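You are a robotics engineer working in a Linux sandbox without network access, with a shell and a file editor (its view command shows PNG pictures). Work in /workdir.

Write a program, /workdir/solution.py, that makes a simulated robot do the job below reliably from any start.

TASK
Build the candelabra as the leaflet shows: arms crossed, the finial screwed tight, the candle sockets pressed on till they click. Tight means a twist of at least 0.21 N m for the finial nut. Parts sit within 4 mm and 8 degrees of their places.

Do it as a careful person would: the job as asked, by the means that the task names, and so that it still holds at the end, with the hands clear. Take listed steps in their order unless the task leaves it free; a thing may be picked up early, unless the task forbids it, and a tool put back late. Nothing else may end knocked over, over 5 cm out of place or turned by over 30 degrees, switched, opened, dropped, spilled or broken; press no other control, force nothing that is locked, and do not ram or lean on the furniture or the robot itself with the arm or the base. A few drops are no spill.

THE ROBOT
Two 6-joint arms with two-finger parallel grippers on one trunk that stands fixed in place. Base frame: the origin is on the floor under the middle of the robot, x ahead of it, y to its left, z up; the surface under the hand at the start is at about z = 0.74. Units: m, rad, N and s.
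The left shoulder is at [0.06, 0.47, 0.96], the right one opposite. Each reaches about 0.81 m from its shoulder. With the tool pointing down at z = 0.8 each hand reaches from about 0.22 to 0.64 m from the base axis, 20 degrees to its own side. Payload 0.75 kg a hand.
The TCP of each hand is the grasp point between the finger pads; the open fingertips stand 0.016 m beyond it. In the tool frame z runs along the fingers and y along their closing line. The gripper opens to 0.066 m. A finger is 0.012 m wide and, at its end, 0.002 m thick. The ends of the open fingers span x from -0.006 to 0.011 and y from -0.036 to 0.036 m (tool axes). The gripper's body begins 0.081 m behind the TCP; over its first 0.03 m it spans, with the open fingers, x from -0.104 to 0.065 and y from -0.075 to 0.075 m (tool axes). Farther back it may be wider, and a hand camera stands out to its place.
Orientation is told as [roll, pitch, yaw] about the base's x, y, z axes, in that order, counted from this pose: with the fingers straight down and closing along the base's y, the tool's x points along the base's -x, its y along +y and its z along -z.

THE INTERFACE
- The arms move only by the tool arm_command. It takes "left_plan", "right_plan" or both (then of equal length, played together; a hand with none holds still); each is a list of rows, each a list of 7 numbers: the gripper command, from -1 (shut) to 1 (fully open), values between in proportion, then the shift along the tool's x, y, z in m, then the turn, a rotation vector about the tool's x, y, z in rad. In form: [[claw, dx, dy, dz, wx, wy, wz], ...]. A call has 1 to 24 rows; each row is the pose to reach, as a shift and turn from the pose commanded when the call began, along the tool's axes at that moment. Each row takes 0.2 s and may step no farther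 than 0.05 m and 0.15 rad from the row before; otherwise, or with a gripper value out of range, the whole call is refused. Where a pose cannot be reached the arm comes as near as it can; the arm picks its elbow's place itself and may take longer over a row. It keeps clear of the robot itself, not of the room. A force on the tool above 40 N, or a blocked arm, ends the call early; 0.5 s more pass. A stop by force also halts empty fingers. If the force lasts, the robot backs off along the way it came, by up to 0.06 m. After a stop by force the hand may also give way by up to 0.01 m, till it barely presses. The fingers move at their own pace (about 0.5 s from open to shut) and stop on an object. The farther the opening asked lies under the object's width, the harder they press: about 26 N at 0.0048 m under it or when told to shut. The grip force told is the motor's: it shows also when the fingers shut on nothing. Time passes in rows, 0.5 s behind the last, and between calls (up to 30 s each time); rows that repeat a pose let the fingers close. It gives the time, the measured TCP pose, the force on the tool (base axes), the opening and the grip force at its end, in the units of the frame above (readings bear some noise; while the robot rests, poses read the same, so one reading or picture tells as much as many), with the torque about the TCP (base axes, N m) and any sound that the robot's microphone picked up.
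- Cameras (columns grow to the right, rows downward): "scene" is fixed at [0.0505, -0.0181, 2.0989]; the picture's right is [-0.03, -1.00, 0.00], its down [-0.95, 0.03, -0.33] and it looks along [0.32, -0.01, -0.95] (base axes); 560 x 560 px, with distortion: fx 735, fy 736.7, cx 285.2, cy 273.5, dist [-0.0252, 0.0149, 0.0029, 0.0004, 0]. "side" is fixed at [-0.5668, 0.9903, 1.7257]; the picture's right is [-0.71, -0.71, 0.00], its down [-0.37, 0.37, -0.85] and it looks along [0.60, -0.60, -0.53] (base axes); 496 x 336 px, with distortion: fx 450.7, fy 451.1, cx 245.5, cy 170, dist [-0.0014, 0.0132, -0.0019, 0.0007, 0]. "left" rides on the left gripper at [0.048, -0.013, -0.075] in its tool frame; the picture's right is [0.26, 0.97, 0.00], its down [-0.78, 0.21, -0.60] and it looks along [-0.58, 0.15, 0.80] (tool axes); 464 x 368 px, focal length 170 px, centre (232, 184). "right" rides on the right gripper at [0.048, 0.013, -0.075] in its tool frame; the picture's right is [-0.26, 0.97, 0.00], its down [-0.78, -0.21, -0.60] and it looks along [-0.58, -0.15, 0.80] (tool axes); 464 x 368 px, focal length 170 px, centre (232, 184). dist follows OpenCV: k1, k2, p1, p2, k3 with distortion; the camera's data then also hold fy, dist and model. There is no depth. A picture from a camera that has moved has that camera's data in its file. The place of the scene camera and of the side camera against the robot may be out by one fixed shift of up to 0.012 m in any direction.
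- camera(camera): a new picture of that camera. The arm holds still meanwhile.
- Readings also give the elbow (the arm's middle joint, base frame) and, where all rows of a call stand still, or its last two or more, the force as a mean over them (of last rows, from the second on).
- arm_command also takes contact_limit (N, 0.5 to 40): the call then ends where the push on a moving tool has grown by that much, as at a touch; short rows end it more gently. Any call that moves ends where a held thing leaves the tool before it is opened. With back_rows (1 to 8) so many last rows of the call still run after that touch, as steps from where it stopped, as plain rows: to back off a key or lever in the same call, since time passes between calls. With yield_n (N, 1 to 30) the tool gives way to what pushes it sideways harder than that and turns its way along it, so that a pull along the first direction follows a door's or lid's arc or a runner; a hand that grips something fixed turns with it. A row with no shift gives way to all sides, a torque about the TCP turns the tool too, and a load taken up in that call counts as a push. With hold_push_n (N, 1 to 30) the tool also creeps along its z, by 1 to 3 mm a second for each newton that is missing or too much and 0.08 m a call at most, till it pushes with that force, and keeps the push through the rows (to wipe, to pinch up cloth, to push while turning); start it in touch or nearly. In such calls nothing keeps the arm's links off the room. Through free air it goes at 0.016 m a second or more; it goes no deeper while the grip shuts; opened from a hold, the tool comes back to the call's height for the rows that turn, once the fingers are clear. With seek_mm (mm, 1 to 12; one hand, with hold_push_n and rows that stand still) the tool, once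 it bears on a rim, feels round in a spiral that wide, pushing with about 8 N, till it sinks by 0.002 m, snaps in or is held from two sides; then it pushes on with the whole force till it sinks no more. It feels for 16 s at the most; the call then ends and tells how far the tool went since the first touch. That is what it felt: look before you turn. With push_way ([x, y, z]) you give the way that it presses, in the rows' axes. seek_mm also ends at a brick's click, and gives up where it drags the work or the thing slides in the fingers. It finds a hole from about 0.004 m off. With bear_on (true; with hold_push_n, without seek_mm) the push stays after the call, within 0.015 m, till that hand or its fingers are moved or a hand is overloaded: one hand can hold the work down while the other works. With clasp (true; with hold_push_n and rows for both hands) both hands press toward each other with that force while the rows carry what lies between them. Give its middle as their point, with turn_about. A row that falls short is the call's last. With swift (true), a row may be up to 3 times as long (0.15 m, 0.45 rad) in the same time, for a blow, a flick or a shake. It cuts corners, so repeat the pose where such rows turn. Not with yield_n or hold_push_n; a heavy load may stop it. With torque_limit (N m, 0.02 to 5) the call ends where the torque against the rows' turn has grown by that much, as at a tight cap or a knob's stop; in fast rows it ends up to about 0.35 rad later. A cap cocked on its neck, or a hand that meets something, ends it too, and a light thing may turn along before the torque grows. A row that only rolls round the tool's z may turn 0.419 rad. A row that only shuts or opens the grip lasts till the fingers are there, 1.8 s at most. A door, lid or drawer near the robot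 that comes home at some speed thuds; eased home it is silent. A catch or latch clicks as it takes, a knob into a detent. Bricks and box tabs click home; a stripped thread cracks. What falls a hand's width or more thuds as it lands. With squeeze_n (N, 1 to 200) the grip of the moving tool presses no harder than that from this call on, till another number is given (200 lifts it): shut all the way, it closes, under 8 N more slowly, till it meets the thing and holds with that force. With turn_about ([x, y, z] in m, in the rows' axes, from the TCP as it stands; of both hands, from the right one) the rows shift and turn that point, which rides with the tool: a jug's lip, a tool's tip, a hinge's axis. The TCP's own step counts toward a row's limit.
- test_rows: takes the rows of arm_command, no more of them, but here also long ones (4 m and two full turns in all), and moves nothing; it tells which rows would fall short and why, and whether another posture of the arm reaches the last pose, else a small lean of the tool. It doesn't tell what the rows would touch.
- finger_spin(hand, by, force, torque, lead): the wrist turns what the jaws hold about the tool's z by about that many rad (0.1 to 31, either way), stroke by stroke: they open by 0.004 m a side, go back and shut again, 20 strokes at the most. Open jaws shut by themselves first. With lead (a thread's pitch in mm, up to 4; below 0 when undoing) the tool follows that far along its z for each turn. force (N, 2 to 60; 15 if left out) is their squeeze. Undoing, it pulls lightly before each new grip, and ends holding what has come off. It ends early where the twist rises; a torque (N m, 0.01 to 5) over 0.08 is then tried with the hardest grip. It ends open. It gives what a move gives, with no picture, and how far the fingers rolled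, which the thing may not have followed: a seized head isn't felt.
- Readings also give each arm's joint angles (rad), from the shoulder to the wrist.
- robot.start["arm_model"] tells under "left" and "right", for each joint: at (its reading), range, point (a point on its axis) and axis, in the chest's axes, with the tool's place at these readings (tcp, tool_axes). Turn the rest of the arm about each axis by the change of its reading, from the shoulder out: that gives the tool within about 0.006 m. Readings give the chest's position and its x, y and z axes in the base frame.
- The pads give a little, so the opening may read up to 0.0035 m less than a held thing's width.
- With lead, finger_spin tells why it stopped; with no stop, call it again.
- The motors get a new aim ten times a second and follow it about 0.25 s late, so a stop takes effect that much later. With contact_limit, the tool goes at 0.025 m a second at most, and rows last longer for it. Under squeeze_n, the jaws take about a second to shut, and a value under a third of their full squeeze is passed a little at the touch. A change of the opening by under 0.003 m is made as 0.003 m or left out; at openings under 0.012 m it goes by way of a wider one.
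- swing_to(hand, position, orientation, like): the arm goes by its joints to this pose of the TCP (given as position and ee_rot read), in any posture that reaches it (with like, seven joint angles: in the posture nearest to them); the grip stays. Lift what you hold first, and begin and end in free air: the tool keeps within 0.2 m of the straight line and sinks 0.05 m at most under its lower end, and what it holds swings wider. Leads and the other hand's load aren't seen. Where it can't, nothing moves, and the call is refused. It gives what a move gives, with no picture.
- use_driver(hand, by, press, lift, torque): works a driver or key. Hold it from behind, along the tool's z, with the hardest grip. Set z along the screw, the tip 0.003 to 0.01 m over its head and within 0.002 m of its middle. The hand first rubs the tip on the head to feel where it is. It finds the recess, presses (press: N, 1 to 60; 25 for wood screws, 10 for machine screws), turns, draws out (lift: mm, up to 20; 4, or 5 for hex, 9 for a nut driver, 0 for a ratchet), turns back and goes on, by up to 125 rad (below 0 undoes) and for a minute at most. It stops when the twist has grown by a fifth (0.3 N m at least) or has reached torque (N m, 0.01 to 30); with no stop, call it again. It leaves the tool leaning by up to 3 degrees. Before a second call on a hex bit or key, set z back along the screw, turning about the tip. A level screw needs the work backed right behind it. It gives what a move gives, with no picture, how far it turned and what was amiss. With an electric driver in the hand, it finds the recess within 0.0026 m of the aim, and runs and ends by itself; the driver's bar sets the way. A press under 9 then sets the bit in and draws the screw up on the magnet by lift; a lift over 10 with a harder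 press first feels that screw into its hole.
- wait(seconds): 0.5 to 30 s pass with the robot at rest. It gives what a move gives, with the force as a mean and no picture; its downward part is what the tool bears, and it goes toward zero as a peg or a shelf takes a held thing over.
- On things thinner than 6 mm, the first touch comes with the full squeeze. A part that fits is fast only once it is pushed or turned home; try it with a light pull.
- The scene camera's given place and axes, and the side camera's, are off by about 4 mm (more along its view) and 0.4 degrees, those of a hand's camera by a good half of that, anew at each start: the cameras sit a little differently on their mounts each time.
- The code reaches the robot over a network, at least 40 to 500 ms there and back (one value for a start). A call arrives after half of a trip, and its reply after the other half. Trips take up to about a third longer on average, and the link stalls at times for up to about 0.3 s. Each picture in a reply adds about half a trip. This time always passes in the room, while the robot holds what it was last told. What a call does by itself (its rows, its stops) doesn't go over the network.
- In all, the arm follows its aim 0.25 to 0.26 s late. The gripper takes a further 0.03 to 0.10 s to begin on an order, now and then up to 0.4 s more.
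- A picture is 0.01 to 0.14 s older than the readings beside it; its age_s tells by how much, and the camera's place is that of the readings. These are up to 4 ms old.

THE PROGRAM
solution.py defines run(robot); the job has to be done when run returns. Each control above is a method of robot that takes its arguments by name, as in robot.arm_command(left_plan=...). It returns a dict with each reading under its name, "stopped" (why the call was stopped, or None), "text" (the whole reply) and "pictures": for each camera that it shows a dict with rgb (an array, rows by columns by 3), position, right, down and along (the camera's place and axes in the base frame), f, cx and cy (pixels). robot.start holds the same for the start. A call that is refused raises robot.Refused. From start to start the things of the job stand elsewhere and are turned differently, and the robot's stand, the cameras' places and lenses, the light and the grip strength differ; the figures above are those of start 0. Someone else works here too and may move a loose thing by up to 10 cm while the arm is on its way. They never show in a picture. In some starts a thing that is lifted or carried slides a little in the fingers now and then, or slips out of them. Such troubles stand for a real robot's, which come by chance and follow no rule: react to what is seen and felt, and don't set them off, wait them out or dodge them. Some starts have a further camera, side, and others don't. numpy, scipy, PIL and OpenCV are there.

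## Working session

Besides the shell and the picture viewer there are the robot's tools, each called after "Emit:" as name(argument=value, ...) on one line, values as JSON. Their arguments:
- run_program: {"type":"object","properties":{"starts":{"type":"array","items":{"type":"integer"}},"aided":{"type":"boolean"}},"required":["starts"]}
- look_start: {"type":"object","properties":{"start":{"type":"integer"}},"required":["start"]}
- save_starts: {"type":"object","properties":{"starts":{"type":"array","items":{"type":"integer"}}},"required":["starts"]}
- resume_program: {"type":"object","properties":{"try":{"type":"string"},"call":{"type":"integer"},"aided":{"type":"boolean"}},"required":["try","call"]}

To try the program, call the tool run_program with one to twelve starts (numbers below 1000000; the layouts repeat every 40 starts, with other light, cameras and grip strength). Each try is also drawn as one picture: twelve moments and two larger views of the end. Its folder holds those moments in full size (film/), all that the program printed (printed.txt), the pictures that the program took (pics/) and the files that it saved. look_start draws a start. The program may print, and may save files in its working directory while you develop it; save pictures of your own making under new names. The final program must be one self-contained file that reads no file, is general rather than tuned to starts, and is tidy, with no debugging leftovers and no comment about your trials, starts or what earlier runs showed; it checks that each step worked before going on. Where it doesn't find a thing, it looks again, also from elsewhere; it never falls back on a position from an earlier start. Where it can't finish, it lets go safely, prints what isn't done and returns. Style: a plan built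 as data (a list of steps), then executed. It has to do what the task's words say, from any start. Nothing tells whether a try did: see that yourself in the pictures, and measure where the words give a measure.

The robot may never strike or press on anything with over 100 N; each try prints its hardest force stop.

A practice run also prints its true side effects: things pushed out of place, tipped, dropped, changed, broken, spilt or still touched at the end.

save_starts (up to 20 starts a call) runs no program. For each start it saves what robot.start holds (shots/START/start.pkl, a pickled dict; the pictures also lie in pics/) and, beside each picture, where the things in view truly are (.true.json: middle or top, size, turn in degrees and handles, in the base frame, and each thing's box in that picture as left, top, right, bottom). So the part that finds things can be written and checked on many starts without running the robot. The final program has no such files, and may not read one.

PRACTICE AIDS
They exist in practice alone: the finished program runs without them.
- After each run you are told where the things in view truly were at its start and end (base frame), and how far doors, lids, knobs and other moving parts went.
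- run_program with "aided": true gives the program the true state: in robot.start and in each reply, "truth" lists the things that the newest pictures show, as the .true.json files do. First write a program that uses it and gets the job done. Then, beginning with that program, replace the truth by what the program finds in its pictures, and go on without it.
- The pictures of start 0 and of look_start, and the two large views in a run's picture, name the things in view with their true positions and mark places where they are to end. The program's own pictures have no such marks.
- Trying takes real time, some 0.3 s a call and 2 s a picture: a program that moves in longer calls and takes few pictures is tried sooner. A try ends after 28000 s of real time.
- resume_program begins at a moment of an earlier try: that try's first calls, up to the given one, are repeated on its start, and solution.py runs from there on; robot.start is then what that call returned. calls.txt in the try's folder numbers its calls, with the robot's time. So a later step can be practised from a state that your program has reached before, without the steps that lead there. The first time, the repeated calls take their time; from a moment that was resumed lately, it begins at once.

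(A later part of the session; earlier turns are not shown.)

View /workdir/v/m.png

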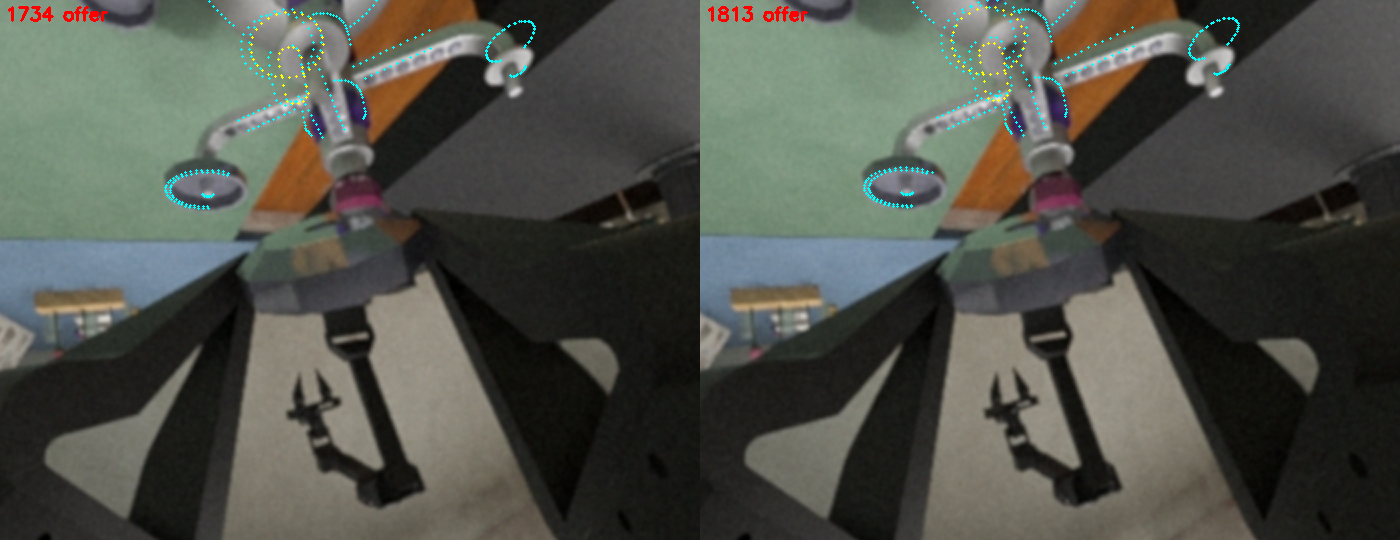

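```bash
cd /workdir && wc -l src/*.py && cat src/a_base.py src/b_vision.py
```

```text
    70 src/a_base.py
   560 src/b_vision.py
   312 src/c_arm.py
   486 src/d_bench.py
   255 src/e_hands.py
   414 src/f_job.py
    75 src/g_run.py
  2172 total
"""Build the candelabra of the leaflet with two arms.

The parts are found in the scene camera's picture and then serve as landmarks to calibrate both arms and
their cameras. The job itself is the list PLAN, which is worked off step by step; every step is checked.
"""
import collections
import contextlib
import functools
import itertools

import cv2
import numpy as np
from scipy.optimize import least_squares, linear_sum_assignment
from scipy.spatial.transform import Rotation

TABLE = 0.74
UP = np.array([0.0, 0.0, 1.0])
DOWNWARD = np.diag([-1.0, 1.0, -1.0])


class Failed(Exception):
    """A step did not work; it may be tried again."""


# ---------------------------------------------------------------- geometry

def turn(vector):
    return cv2.Rodrigues(np.asarray(vector, float))[0]


def turn_of(matrix):
    return Rotation.from_matrix(matrix).as_rotvec()


def rz(angle):
    c, s = np.cos(angle), np.sin(angle)
    return np.array([[c, -s, 0], [s, c, 0], [0, 0, 1]])


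def ry(angle):
    c, s = np.cos(angle), np.sin(angle)
    return np.array([[c, 0, s], [0, 1, 0], [-s, 0, c]])


def wrap(angle, period=2 * np.pi):
    return (angle + period / 2) % period - period / 2


def level(angle):
    """The horizontal unit vector at this angle."""
    return np.array([np.cos(angle), np.sin(angle), 0.0])


def bearing(vector):
    return np.arctan2(vector[1], vector[0])


def apart(a, b):
    """The horizontal distance between two points."""
    return np.hypot(a[0] - b[0], a[1] - b[1])


def attitude(heading, lean=0.0):
    """Tool axes: fingers down, then leaned forward along the heading; they close across it."""
    return rz(heading) @ ry(-lean) @ DOWNWARD


def ramp(value, low, high):
    return np.clip((value - low) / (high - low), 0, 1)


# ---------------------------------------------------------------- the parts

def annulus(inner, outer, *centres):
    return lambda u, v: np.any([abs(np.hypot(u - c, v) - (inner + outer) / 2) <= (outer - inner) / 2
                                for c in centres or (0,)], axis=0)


def strips(u0, u1, v0, v1):
    return lambda u, v: (abs(u) >= u0) & (abs(u) <= u1) & (abs(v) >= v0) & (abs(v) <= v1)


@functools.cache
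def scatter(region):
    """Points all over a region."""
    points = np.random.default_rng(0).uniform(-0.12, 0.12, (2, 60000))
    return points.T[region(*points)]


def rectangle(u, v, z):
    corners = [(u, v, z), (-u, v, z), (-u, -v, z), (u, -v, z)]
    return list(zip(corners, corners[1:] + corners[:1]))


def solid(*circles, sides=28, x=0.0):
    """The corners of the convex solid that these circles (radius, height) span."""
    angles = (np.arange(sides) + 0.5) * 2 * np.pi / sides
    return np.vstack([np.c_[x + r * np.cos(angles), r * np.sin(angles), z + 0 * angles] for r, z in circles])


PIN, FLANGE, PIN_TOP, CUP = 0.095, 0.031, 0.047, 0.034
COLLAR, SQUARE_TOP, ROD_TOP = 0.034, 0.154, 0.169
WITHIN_REACH = (0.14, -0.66), (0.8, 0.62)
CANDLE_HOLES = (-0.078, -0.026, 0.026, 0.078)
MAT, GREY, PURPLE, PINK, WARM, BRIGHT, DIM, SOLID = range(8)

# Each kind of part, upright with its origin under its middle:
#   rims   circles (radius, height, offset along x) and
#   lines  straight edges that show from above,
#   hulls  convex solids whose outlines show,
#   close  those whose outlines show only in the hand,
#   zones  what a map from above shows at a height round it (tone, height, region),
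#   body   upright cylinders (offset along x, radius, height) that enclose it,
#   grip   its width between the fingers, the height at which they hold it and how far beyond the TCP that is,
#   leans  how far the hand may lean for that, if not as it likes,
#   period the turn after which it looks the same, if it is not round,
#   rough  how far its facets stray from a round outline.
# One that may fall over also has
#   tilts  the angles at which it comes to rest,
#   sides  the solids,
#   flanks the straight edges to either side,
#   bands  the circles round it and
#   soles  the circles underneath that show then,
#   fallen its zones when it lies on its side,
#   rights the tilt from which it falls upright when let go, if no hand can turn it all the way.
BEAD = dict(hulls=[solid((0.0117, 0.028), (0.018, 0.019), (0.018, 0.009))], rims=[(0.006, 0.028, 0)], rough=0.0005,
            body=[(0, 0.019, 0.028)], grip=(0.037, 0.014, 0.008), tilts=(0.96, np.pi / 2), soles=[(0.006, 0, 0)],
            sides=[solid((0.0117, 0.028), (0.018, 0.019), (0.018, 0.009), (0.0117, 0))])
GEM = solid((0.012, 0.0135), (0.0144, 0.02), (0.0144, 0.029), (0.0015, 0.044))
PINS = [solid((0.0035, FLANGE + 0.003), (0.0035, PIN_TOP), sides=12, x=x) for x in (-PIN, PIN)]
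BENDS = [[(0.016, 0.005, 0.0285 - r)] + [(0.0705 + r * np.sin(a), 0.005, 0.0285 - r * np.cos(a)) for a in np.arange(5) / 3]
         for r in (0.019, 0.0275)]
KINDS = {
    'foot': dict(rims=[(0.07, 0.014, 0), (0.03, 0.023, 0)], grip=(0.009, 0.058, 0.005), leans=(0.75, 0.85, 0.95),
                 body=[(0, 0.07, 0.014), (0, 0.03, 0.024), (0, 0.014, COLLAR)],
                 zones=[(GREY, 0.012, annulus(0, 0.064)), (BRIGHT, 0.012, annulus(0.02, 0.06)),
                        (MAT, 0.008, annulus(0.076, 0.083))]),
    'rod': dict(hulls=[solid((0.0053, COLLAR), (0.0053, SQUARE_TOP - 0.001), sides=4),
                       solid((0.0025, SQUARE_TOP + 0.004), (0.0025, ROD_TOP), sides=12)], body=[(0, 0.005, ROD_TOP)]),
    'rack': dict(lines=rectangle(0.105, 0.0275, 0.025), period=np.pi,
                 body=[(x, 0.0275, 0.025) for x in np.linspace(-0.088, 0.088, 11)],
                 zones=[(WARM, 0.025, strips(0, 0.1, 0, 0.022)), (MAT, 0.02, strips(0, 0.1, 0.035, 0.042)),
                        (MAT, 0.02, strips(0.112, 0.12, 0, 0.025))]),
    'arm': dict(rims=[(0.0145, 0.014, 0), (0.011, FLANGE, -PIN), (0.011, FLANGE, PIN)], hulls=PINS,
                lines=rectangle(0.004, 0.004, 0.014) + [((0.016 * s, y, 0.011), (0.062 * s, y, 0.011))
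                                                        for s in (-1, 1) for y in (-0.006, 0.006)],
                period=np.pi, grip=(0.029, 0.009, 0.009), leans=(0, 0.15, 0.3, 0.45),
                body=[(0, 0.0145, 0.014)] + [(x * s, r, h) for s in (-1, 1) for x, r, h in (
                    (0.022, 0.007, 0.012), (0.034, 0.007, 0.012), (0.046, 0.007, 0.012), (0.058, 0.007, 0.012),
                    (0.07, 0.007, 0.016), (0.08, 0.007, 0.024), (PIN, 0.011, FLANGE), (PIN, 0.004, PIN_TOP))],
                zones=[(GREY, 0.011, strips(0, 0.066, 0, 0.004)), (MAT, 0.011, strips(0.022, 0.07, 0.011, 0.016)),
                       (GREY, 0.014, annulus(0.007, 0.012)), (GREY, FLANGE, annulus(0, 0.009, -PIN, PIN))],
                tilts=(np.pi / 2, 1.77), rights=0.7, soles=[(0.0145, 0, 0)],
                sides=[solid((0.0145, 0), (0.0145, 0.014)), *PINS],
                flanks=[np.multiply(line, (x, y, 1)) for bend in BENDS for line in zip(bend, bend[1:])
                        for x in (-1, 1) for y in (-1, 1)],
                fallen=[(GREY, 0.02, strips(0, 0.066, 0, 0.003)), (MAT, 0.015, strips(0, 0.055, 0.013, 0.018)),
                        (MAT, 0.015, strips(0.095, 0.11, 0, 0.003))]),
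    'pin': dict(rims=[(0.011, 0, 0)], hulls=[solid((0.0035, 0.003), (0.0035, PIN_TOP - FLANGE), sides=12)],
                body=[(0, 0.0035, PIN_TOP - FLANGE)]),
    'purple bead': dict(BEAD, zones=[(PURPLE, 0.018, annulus(0.011, 0.016)), (MAT, 0.016, annulus(0.024, 0.028))]),
    'pink bead': dict(BEAD, zones=[(PINK, 0.018, annulus(0.011, 0.016)), (MAT, 0.016, annulus(0.024, 0.028))]),
    'finial': dict(hulls=[GEM], sides=[np.vstack([GEM, solid((0.011, 0))])], tilts=(1.4, np.pi / 2, 2.28),
                   body=[(0, 0.015, 0.044)], grip=(0.028, 0.0245, 0.005), leans=(0,), rough=0.0006,
                   zones=[(PINK, 0.026, annulus(0, 0.011)), (MAT, 0.024, annulus(0.02, 0.024))],
                   soles=[(0.011, 0, 0), (0.0025, 0, 0)],
                   fallen=[(PINK, 0.018, annulus(0, 0.01, -0.004)), (GREY, 0.02, annulus(0, 0.006, 0.015)),
                           (MAT, 0.015, strips(0, 0.02, 0.02, 0.024))]),
    'spacer': dict(rims=[(0.0158, 0.013, 0), (0.006, 0.013, 0)], body=[(0, 0.016, 0.013)], grip=(0.03, 0.009, 0.009),
                   zones=[(GREY, 0.013, annulus(0.008, 0.013)), (BRIGHT, 0.013, annulus(0.008, 0.012)),
                          (DIM, 0.013, annulus(0, 0.003)), (MAT, 0.012, annulus(0.021, 0.025))],
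                   tilts=(np.pi / 2,), sides=[solid((0.0158, 0), (0.0158, 0.013))], soles=[(0.0158, 0, 0), (0.006, 0, 0)],
                   fallen=[(SOLID, 0.028, strips(0, 0.004, 0, 0.01)), (MAT, 0.016, annulus(0.022, 0.026))]),
    'ring': dict(rims=[(0.0255, 0.014, 0), (0.0228, 0.014, 0), (0.004, 0.005, 0)], body=[(0, 0.026, 0.014)],
                 grip=(0.051, 0.009, 0.009),
                 zones=[(GREY, 0.008, annulus(0.008, 0.017)), (GREY, 0.012, annulus(0.018, 0.023)),
                        (MAT, 0.012, annulus(0.032, 0.037))], tilts=(np.pi,), rights=1.4,
                 sides=[solid((0.0255, 0.014), (0.0255, 0.005), (0.014, 0))], soles=[(0.0255, 0.005, 0), (0.004, 0, 0)]),
    'socket': dict(rims=[(0.014, CUP, 0), (0.0108, CUP, 0)], body=[(0, 0.014, CUP)], grip=(0.027, 0.026, 0.006),
                   zones=[(GREY, CUP, annulus(0.009, 0.012)), (GREY, 0.03, annulus(0, 0.006)),
                          (MAT, CUP, annulus(0.018, 0.022))], tilts=(1.4, np.pi / 2, np.pi),
                   close=[solid((0.011, 0), (0.0135, 0.016), (0.0135, CUP))],
                   sides=[solid((0.0108, 0), (0.0135, 0.0147), (0.0135, CUP))], soles=[(0.0112, 0, 0), (0.0045, 0, 0)],
                   bands=[(0.0115, 0.0113), (0.0135, 0.0147)],
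                   fallen=[(SOLID, 0.022, strips(0, 0.014, 0, 0.007)), (MAT, 0.015, strips(0, 0.018, 0.02, 0.024)),
                           (MAT, 0.015, strips(0.024, 0.028, 0, 0.012))]),
    'candle': dict(hulls=[solid((0.01, 0), (0.01, 0.089))], rims=[(0.01, 0.089, 0)], grip=(0.02, 0.066, 0.006),
                   body=[(0, 0.01, 0.089), (0, 0.004, 0.109)], tilts=(np.pi / 2,), soles=[(0.01, 0, 0)],
                   zones=[*[(SOLID, z, annulus(0, 0.007)) for z in (0.055, 0.02, 0.089)], (BRIGHT, 0.089, annulus(0.004, 0.009))],
                   sides=[solid((0.01, 0), (0.01, 0.089)), solid((0.003, 0.094), (0.0035, 0.099), (0.0005, 0.109))],
                   fallen=[(SOLID, 0.015, strips(0, 0.042, 0, 0.006)), (MAT, 0.01, strips(0, 0.045, 0.015, 0.019)),
                           (MAT, 0.01, strips(0.052, 0.058, 0.007, 0.012))]),
}


class Part:
    def __init__(self, kind, position, axes=None):
        self.kind, self.shape = kind, KINDS[kind]
        self.p = np.array(position, float)
        self.R = np.eye(3) if axes is None else axes

    @property
    def yaw(self):
        return bearing(self.R[:, 0])

    @property
    def upright(self):
        return bool(self.R[2, 2] > 0.9)

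    @property
    def inverted(self):
        return bool(self.R[2, 2] < -0.9)

    def at(self, x=0.0, z=0.0):
        return self.p + self.R @ [x, 0, z]

    @property
    def middle(self):
        return self.at(0, self.shape['body'][0][2] / 2)

    def moved(self, position, axes=None):
        return Part(self.kind, position, self.R if axes is None else axes)

    def zones(self, count):
        """For each of the part's zones: its tone, and up to so many points in it."""
        for tone, height, region in self.shape['zones']:
            centre = 2 * self.middle - self.at(0, height) if self.inverted else self.at(0, height)
            yield tone, centre + scatter(region)[:count] @ self.R.T[:2]

    def outline(self, view):
        """Points on the edges that the part shows in this view, and the edges' directions there."""
        points, along = [np.zeros((0, 3))], [np.zeros((0, 3))]
        eye = (view.c - self.p) @ self.R
        arcs = [(*rim, np.pi) for rim in self.shape.get('rims', ()) if eye[2] > rim[1]]
        arcs += [(*rim, np.pi) for rim in self.shape.get('soles', ()) if eye[2] < rim[1]]
        arcs += [(*band, 0, 1.4) for band in self.shape.get('bands', ()) if not self.upright]
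        for radius, z, x, half in arcs:
            count = int((12 + 1500 * radius) * half / np.pi)
            angles = bearing(eye) + half * np.arange(1 - count, count, 2) / count
            c, s = np.cos(angles), np.sin(angles)
            points.append(np.c_[x + radius * c, radius * s, z + 0 * c])
            along.append(np.c_[-s, c, 0 * c])
        lines = list(self.shape.get('lines', ())) if self.upright else \
            [(a, b) for a, b in self.shape.get('flanks', ()) if a[1] * eye[1] > 0]
        close = self.shape.get('close', ()) if np.linalg.norm(view.c - self.p) < 0.135 else ()
        for cloud in self.shape.get('hulls' if self.upright else 'sides', close):
            pixels = np.float32(view.project(self.p + cloud @ self.R.T))
            corners = cloud[cv2.convexHull(pixels, returnPoints=False)[:, 0]]
            lines += zip(corners, np.roll(corners, 1, axis=0))
        for a, b in lines:
            step = np.subtract(b, a)
            count = int(np.linalg.norm(step) / 0.004) + 1
            points.append(a + np.outer((np.arange(count) + 0.5) / count, step))
            along.append(np.tile(step / np.linalg.norm(step), (count, 1)))
        return self.p + np.vstack(points) @ self.R.T, np.vstack(along) @ self.R.T


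def hinge(kind):
    """The part's own axis about which it falls over."""
    return np.eye(3)[0 if kind == 'arm' else 1]


def tipped(kind, yaw, tilt):
    return rz(yaw) @ turn(-tilt * hinge(kind))


def resting(kind, place, axes):
    """A part that rests on the table with these axes and with its middle over this place."""
    part = Part(kind, np.zeros(3), axes)
    lowest = 0 if axes[2, 2] > 0.999 else (np.vstack(part.shape['sides']) @ axes[2]).min()
    return part.moved(np.r_[(place - part.middle)[:2], TABLE - lowest])


# ---------------------------------------------------------------- pictures

class View:
    """A picture from a pinhole camera at c with the axes R; `free` marks where nothing of the robot is."""

    def __init__(self, picture):
        self.f, self.middle = picture['f'], np.array([picture['cx'], picture['cy']]) - 0.5
        self.c = np.array(picture['position'], float)
        self.R = Rotation.from_matrix(np.array([picture[k] for k in ('right', 'down', 'along')]).T).as_matrix()
        rgb = np.float32(picture['rgb'])
        self.free = np.ones(rgb.shape[:2], np.float32)
        if 'dist' in picture:
            def lens(fy):
                return np.array([[self.f, 0, self.middle[0]], [0, fy, self.middle[1]], [0, 0, 1]])
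            rgb, self.free = (cv2.undistort(image, lens(picture['fy']), np.array(picture['dist'], float), None, lens(self.f))
                              for image in (rgb, self.free))
        self.rgb = cv2.GaussianBlur(rgb, (0, 0), 0.6)
< truncated lines 300-362 >
...rack'):
            tones[rack] = np.median(self.tones()[rack], axis=0)
        return tones

    def colours(self, backdrop=0):
        """How much each pixel looks like MAT, GREY, PURPLE, PINK, WARM, BRIGHT, DIM and anything SOLID. What has the
        tones of the backdrop counts as mat."""
        tones = self.tones()
        green, blue, light = np.moveaxis(tones, 2, 0)
        solid = ramp(np.minimum(*(np.linalg.norm((tones - usual) * [1, 0.5, 0], axis=2) for usual in (0, backdrop))),
                     0.055, 0.115)
        gem = ramp(-green, 0.26, 0.36) * solid
        warm = ramp(-blue, 0.18, 0.3) * (solid - gem)
        pink = gem * ramp(-blue, -0.1, 0.1)
        return np.float32(np.dstack([1 - solid, solid - gem - warm, gem - pink, pink, warm,
                                     ramp(light, -0.3, 0.2), ramp(-light, -0.55, -0.1), solid]))


class Map:
    """What several views show on level planes over a rectangle of the table."""
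    CELL = 0.002

    def __init__(self, views, low, high, backdrop=0):
        self.x, self.y = (np.arange(low[k], high[k], self.CELL) for k in (0, 1))
        self.views = [(view, view.colours(backdrop)) for view in views]
        self.backdrop, self.layers = backdrop, {}

    def layer(self, height):
        if height not in self.layers:
            points = np.stack(np.broadcast_arrays(self.x[:, None], self.y[None, :], TABLE + height), axis=-1)
            total, weights = 0, 1e-6
            for view, colours in self.views:
                pixels, distance = view.project(points), np.linalg.norm(points - view.c, axis=-1)
                steep = ramp((view.c[2] - TABLE - height) / distance, 0.5, 0.9)
                weight = np.float32(view.sample(view.free, pixels) * steep ** 2 * (view.f / distance / 500) ** 2)[..., None]
                total = total + weight * np.dstack([view.sample(colours[..., k:k + 4], pixels) for k in (0, 4)])
                weights = weights + weight
            self.layers[height] = total / np.maximum(weights, 0.02)
        return self.layers[height]

    def score(self, zones, period=None):
        """For each cell: how well a part with these zones fits there (0 to 1), and its best yaw."""
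        grid = np.arange(-64, 65) * self.CELL
        best, yaws = np.zeros((2, len(self.x), len(self.y)), np.float32)
        for yaw in np.arange(0, period, 0.07) if period else [0.0]:
            u, v, _ = np.moveaxis(np.stack(np.broadcast_arrays(grid[:, None], grid[None, :], 0), axis=-1) @ rz(yaw), 2, 0)
            score = 1
            for tone, height, region in zones:
                kernel = np.float32(region(u, v))
                trim = 64 - np.abs(np.argwhere(kernel) - 64).max()
                kernel = kernel[trim:129 - trim, trim:129 - trim]
                score = score * cv2.filter2D(np.ascontiguousarray(self.layer(height)[..., tone]), -1,
                                             kernel / kernel.sum(), borderType=cv2.BORDER_CONSTANT)
            yaws[score > best] = yaw
            best = np.maximum(best, score)
        return cv2.GaussianBlur(best, (0, 0), 0.8), yaws

    def point(self, cell):
        return np.array([self.x[cell[0]], self.y[cell[1]], TABLE])

    def covered(self, part, margin):
        return np.any([np.hypot(self.x[:, None] - x, self.y[None, :] - y) < radius + margin
                       for x, y, radius, _, _ in cylinders(part)], axis=0)


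def cylinders(*parts):
    """Upright cylinders (x, y, radius, bottom, top) that enclose the parts."""
    found = []
    for part in parts:
        for x, radius, height in part.shape['body']:
            if part.upright:
                found.append((*part.at(x)[:2], radius, part.p[2], part.p[2] + height))
            else:
                found += [(*p[:2], radius, p[2] - radius, p[2] + radius)
                          for p in (part.at(x, z) for z in np.linspace(0.008, height - 0.008, 5))]
    return np.array(found).reshape(-1, 5)


@functools.cache
def surface(kind):
    """Points on the bottom and top edges of a part's body."""
    return np.vstack([solid((radius, 0), (radius, height), sides=6, x=x) for x, radius, height in KINDS[kind]['body']])


def unhidden(points, eye, parts):
    """Which of the points are seen from the eye past these parts."""
    x, y, radius, bottom, top = cylinders(*parts).T[:, :, None]
    ray = eye - points
    first, last = (np.clip((z - points[:, 2]) / np.maximum(ray[:, 2], 1e-4), 0, 1) for z in (bottom, top))
    x, y = x - points[:, 0], y - points[:, 1]
    nearest = np.clip((x * ray[:, 0] + y * ray[:, 1]) / (ray[:, 0] ** 2 + ray[:, 1] ** 2), first, last)
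    inside = np.hypot(x - nearest * ray[:, 0], y - nearest * ray[:, 1]) < radius + 0.001
    return ~np.any(inside & (last > first + 0.005), axis=0)


def edges(parts, view, others):
    """The points of the parts' edges that the view shows, and the edges' directions there."""
    found = []
    for part in parts:
        points, along = part.outline(view)
        seen = view.sample(view.free, view.project(points)[None])[0] > 0.99
        seen &= unhidden(points, view.c, [other for other in (*parts, *others) if other is not part])
        found.append((points[seen], along[seen]))
    return [np.vstack(column) for column in zip(*found)]


def edge_profiles(parts, views, freedom, others, span):
    """For the points of the parts' edges: how many pixels each freedom moves them across the edge, the contrast at
    offsets of up to `span` pixels (by default as far as the freedom takes them), and how sharp they can be."""
    seen, rough = [], parts[0].shape.get('rough', 0.0003)
    for view in views:
        points, along = edges(parts, view, others)
        if len(points) >= 8:
            pixels = view.project(points)
            tangent = view.project(points + 1e-4 * along) - pixels
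            tangent /= np.linalg.norm(tangent, axis=1, keepdims=True) + 1e-12
            normal = tangent[:, ::-1] * [1, -1]
            shifted = [view.project(points + 0.01 * (f[:3] + np.cross(f[3:], points - parts[0].p))) for f in freedom]
            seen.append((view, pixels, tangent, normal, ((np.array(shifted) - pixels) * normal).sum(axis=2).T / 0.01,
                         np.hypot(0.5, rough * view.f / np.linalg.norm(points - view.c, axis=1))))
    if not seen:
        return None
    slope, blur = (np.concatenate([entry[k] for entry in seen]) for k in (4, 5))
    span = span or np.clip(np.ceil(1.6 * np.linalg.norm(slope, axis=1).max()), 2, 24)
    offsets, strengths = np.arange(-span - 1, span + 1.01, 0.5), []
    for view, pixels, tangent, normal, _, _ in seen:
        across = pixels[:, None] + offsets[None, :, None] * normal[:, None]
        profile = sum(view.sample(view.rgb, across + k * tangent[:, None]) for k in (-1, 0, 1)) / 3
        light = profile.mean(axis=2, keepdims=True)
        profile = light + 2.2 * (profile - light)
        strengths.append(np.linalg.norm(profile[:, 2:] - profile[:, :-2], axis=2) / (light.mean(axis=1) + 25))
    return slope, np.vstack(strengths), offsets[1:-1], blur


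def fit(parts, views, freedom, others=()):
    """Move the parts as one along `freedom` (rows of a shift and a turn, each as large as it may be off) until their
    edges lie on those of the pictures. Gives the share of the edges that this confirms."""
    freedom, moved, support = np.array(freedom, float), 0, 0.0
    for span in (None, 2.0, 2.0, 1.5):
        profiles = edge_profiles(parts, views, freedom, others, span)
        if profiles is None:
            return 0.0
        slope, strength, offsets, blur = profiles
        rows = np.arange(len(slope))
        if span is None:
            count = (61, 41, 17, 9, 5, 5)[len(freedom) - 1]
            guesses = np.array(list(itertools.product(np.linspace(-1.5, 1.5, count), repeat=len(freedom))))
            cells = np.rint((guesses @ slope.T - offsets[0]) / 0.5).astype(int) + 1
            merit = np.pad(strength / (strength + 0.15), ((0, 0), (1, 1)))[rows, np.clip(cells, 0, len(offsets) + 1)]
            step = guesses[np.argmax(merit.mean(axis=1) - 0.004 * (guesses ** 2).sum(axis=1))]
        else:
            inner = strength[:, 1:-1]
            peaks = inner * ((inner >= strength[:, :-2]) & (inner > strength[:, 2:]))
            k = np.argmax(peaks * np.exp(-(offsets[1:-1] / span) ** 2), axis=1) + 1
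            before, peak, after = strength[rows, k - 1], peaks[rows, k - 1], strength[rows, k + 1]
            error = offsets[k] + 0.25 * (after - before) / np.maximum(2 * peak - before - after, 1e-6) * (peak > 0)
            trust, step = ramp(peak, 0.02, 0.12), np.zeros(len(freedom))
            for _ in range(4):
                weight = trust / (1 + ((error - slope @ step) / blur) ** 2) / 2
                step = np.linalg.solve(slope.T * weight @ slope + np.eye(len(freedom)),
                                       slope.T * weight @ error - moved)
            support = np.mean(ramp(peak, 0.02, 0.06) * (abs(error - slope @ step) < 1.6 * blur))
        moved = moved + step
        pivot, shift, twist = parts[0].p, (step @ freedom)[:3], turn((step @ freedom)[3:])
        for part in parts:
            part.p, part.R = pivot + shift + twist @ (part.p - pivot), twist @ part.R
    return support


def shifts(*sizes):
    return [np.r_[size * axis, 0, 0, 0] for size, axis in zip(sizes, np.eye(3))]


def turning(axis, size, about=(0, 0, 0)):
    """The freedom to turn about an axis through the point `about`, counted from the part's origin."""
    return np.r_[np.cross(about, axis), axis] * size


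def sliding(part, shift):
    """The freedom of a part that rests on the table."""
    freedom = shifts(shift, shift)
    if 'period' in part.shape:
        freedom.append(turning(UP, 12 * shift))
    elif abs(part.R[2, 2]) < 0.9:
        freedom.append(turning(UP, 2.5 * shift / part.shape['body'][0][2], part.middle - part.p))
    return freedom


def tumbling(part, shift):
    """The freedom of a part that may lie anyhow."""
    points = surface(part.kind) @ part.R.T + part.p - part.middle
    return np.array(shifts(shift, shift, shift) + [
        turning(axis, shift / np.linalg.norm(np.cross(points, axis), axis=1).mean(), part.middle - part.p)
        for axis in part.R.T[:2 + ('period' in part.shape)]])


def candidates(chart, kind, taken, count, lying):
    """The best places for a part of this kind, as (score, part), away from the parts `taken`."""
    shape, found = KINDS[kind], []
    score, yaws = chart.score(shape['fallen'], 2 * np.pi) if lying else chart.score(shape['zones'], shape.get('period'))
    for part in taken:
        score[chart.covered(part, 0.008)] = 0
    for _ in range(count):
        cell = np.unravel_index(np.argmax(score), score.shape)
        part = resting(kind, chart.point(cell), tipped(kind, yaws[cell], np.pi / 2 * lying))
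        found.append((float(score[cell]), part))
        score[chart.covered(part, 0.008)] = 0
    return found


def map_round(views, point):
    """A map round a point, in which whatever ground the views show there counts as mat."""
    ground = np.median(np.vstack([view.tones()[view.free > 0] for view in views]), axis=0) if views else 0
    return Map(views, point - 0.16, point + 0.16, ground)


def agreement(part, views, others):
    """How well a part's edges and tone are confirmed by the views that show it, allowing each its own small error."""
    supports = [fit([part.moved(part.p)], [view], shifts(0.001, 0.001), others) for view in views]
    tint = sum(view.tint(part) for view in views) / max(len(views), 1)
    return sum(supports) / max(np.count_nonzero(supports), 1 + (len(views) > 1)) * ramp(tint, 0.1, 0.45)


def sunk(part, others):
    """Whether a part would lie inside the foot or the rack."""
    core = part.middle + 0.6 * (part.p + surface(part.kind) @ part.R.T - part.middle)
    return gaps(core, cylinders(*(other for other in others if other.kind in ('foot', 'rod', 'rack')))).min() < -0.002


def identify(views, guess, others):
    """The pose in which a part near the guess agrees best with the views, as (support, part). If none of those on the
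    bare table does, it may be propped up on something."""
    rated, kind, dice = [], guess.kind, np.random.default_rng(0)
    for tilt in (0, *guess.shape.get('tilts', ())):
        step = guess.shape.get('period', np.pi / 6) if 0 < tilt < np.pi else 6
        for yaw in bearing(guess.R @ hinge(kind)) - bearing(hinge(kind)) + np.arange(0, 6, step):
            part = resting(kind, guess.middle, tipped(kind, yaw, tilt))
            fit([part], views, sliding(part, 0.005), others)
            fit([part], views, sliding(part, 0.0015), others)
            rated.append((agreement(part, views, others), part))
    for _ in range(80) if len(views) > 1 and max(support for support, _ in rated) < 0.65 else ():
        rated.sort(key=lambda entry: -entry[0])
        part = rated[min(dice.integers(5), len(rated) - 1)][1]
        freedom = tumbling(part, 0.01)
        leap = dice.normal(size=len(freedom)) @ freedom
        part = part.moved(part.p + leap[:3], turn(leap[3:]) @ part.R)
        part.p[2] = max(part.p[2], resting(kind, part.middle, part.R).p[2])
        for freedom in (shifts(0.008, 0.008, 0.008), tumbling(part, 0.003), tumbling(part, 0.0015)):
            fit([part], views, freedom, others)
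        if part.p[2] > resting(kind, part.middle, part.R).p[2] - 0.004 and not sunk(part, others):
            rated.append((agreement(part, views, others) - 0.1, part))
    return max(((support * (not sunk(part, others)), part) for support, part in rated), key=lambda entry: entry[0])


def detect(views, kinds, taken=()):
    """Find one part for each entry of `kinds`, lying as it comes in the kit, as far as the views show them."""
    chart, found, small = Map(views, *WITHIN_REACH), [], []
    for kind in KINDS:
        count = kinds.count(kind)
        for score, part in candidates(chart, kind, [*taken, *found], count + 10, kind == 'finial') if count else ():
            if score > 0.2:
                part.score = score * fit([part], views, sliding(part, 0.002))
                small.append(part)
        if kind in ('foot', 'rack', 'arm'):
            found += sorted(small, key=lambda part: -part.score)[:count]
            small = []
    spots = []
    for part in small:
        spot = next((s for s in spots if apart(s[0].middle, part.middle) < 0.02), None)
        spots.append([part]) if spot is None else spot.append(part)
    wanted = [kind for kind in kinds if kind not in ('foot', 'rack', 'arm')]
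    choice = [[max((p for p in spot if p.kind == kind), key=lambda p: p.score, default=None) for spot in spots]
              for kind in wanted]
    if spots and wanted:
        merit = [[part.score if part else 0 for part in row] for row in choice]
        found += [choice[i][j] for i, j in zip(*linear_sum_assignment(merit, maximize=True)) if choice[i][j]]
    return [part for part in found if part.score > 0.1]
```

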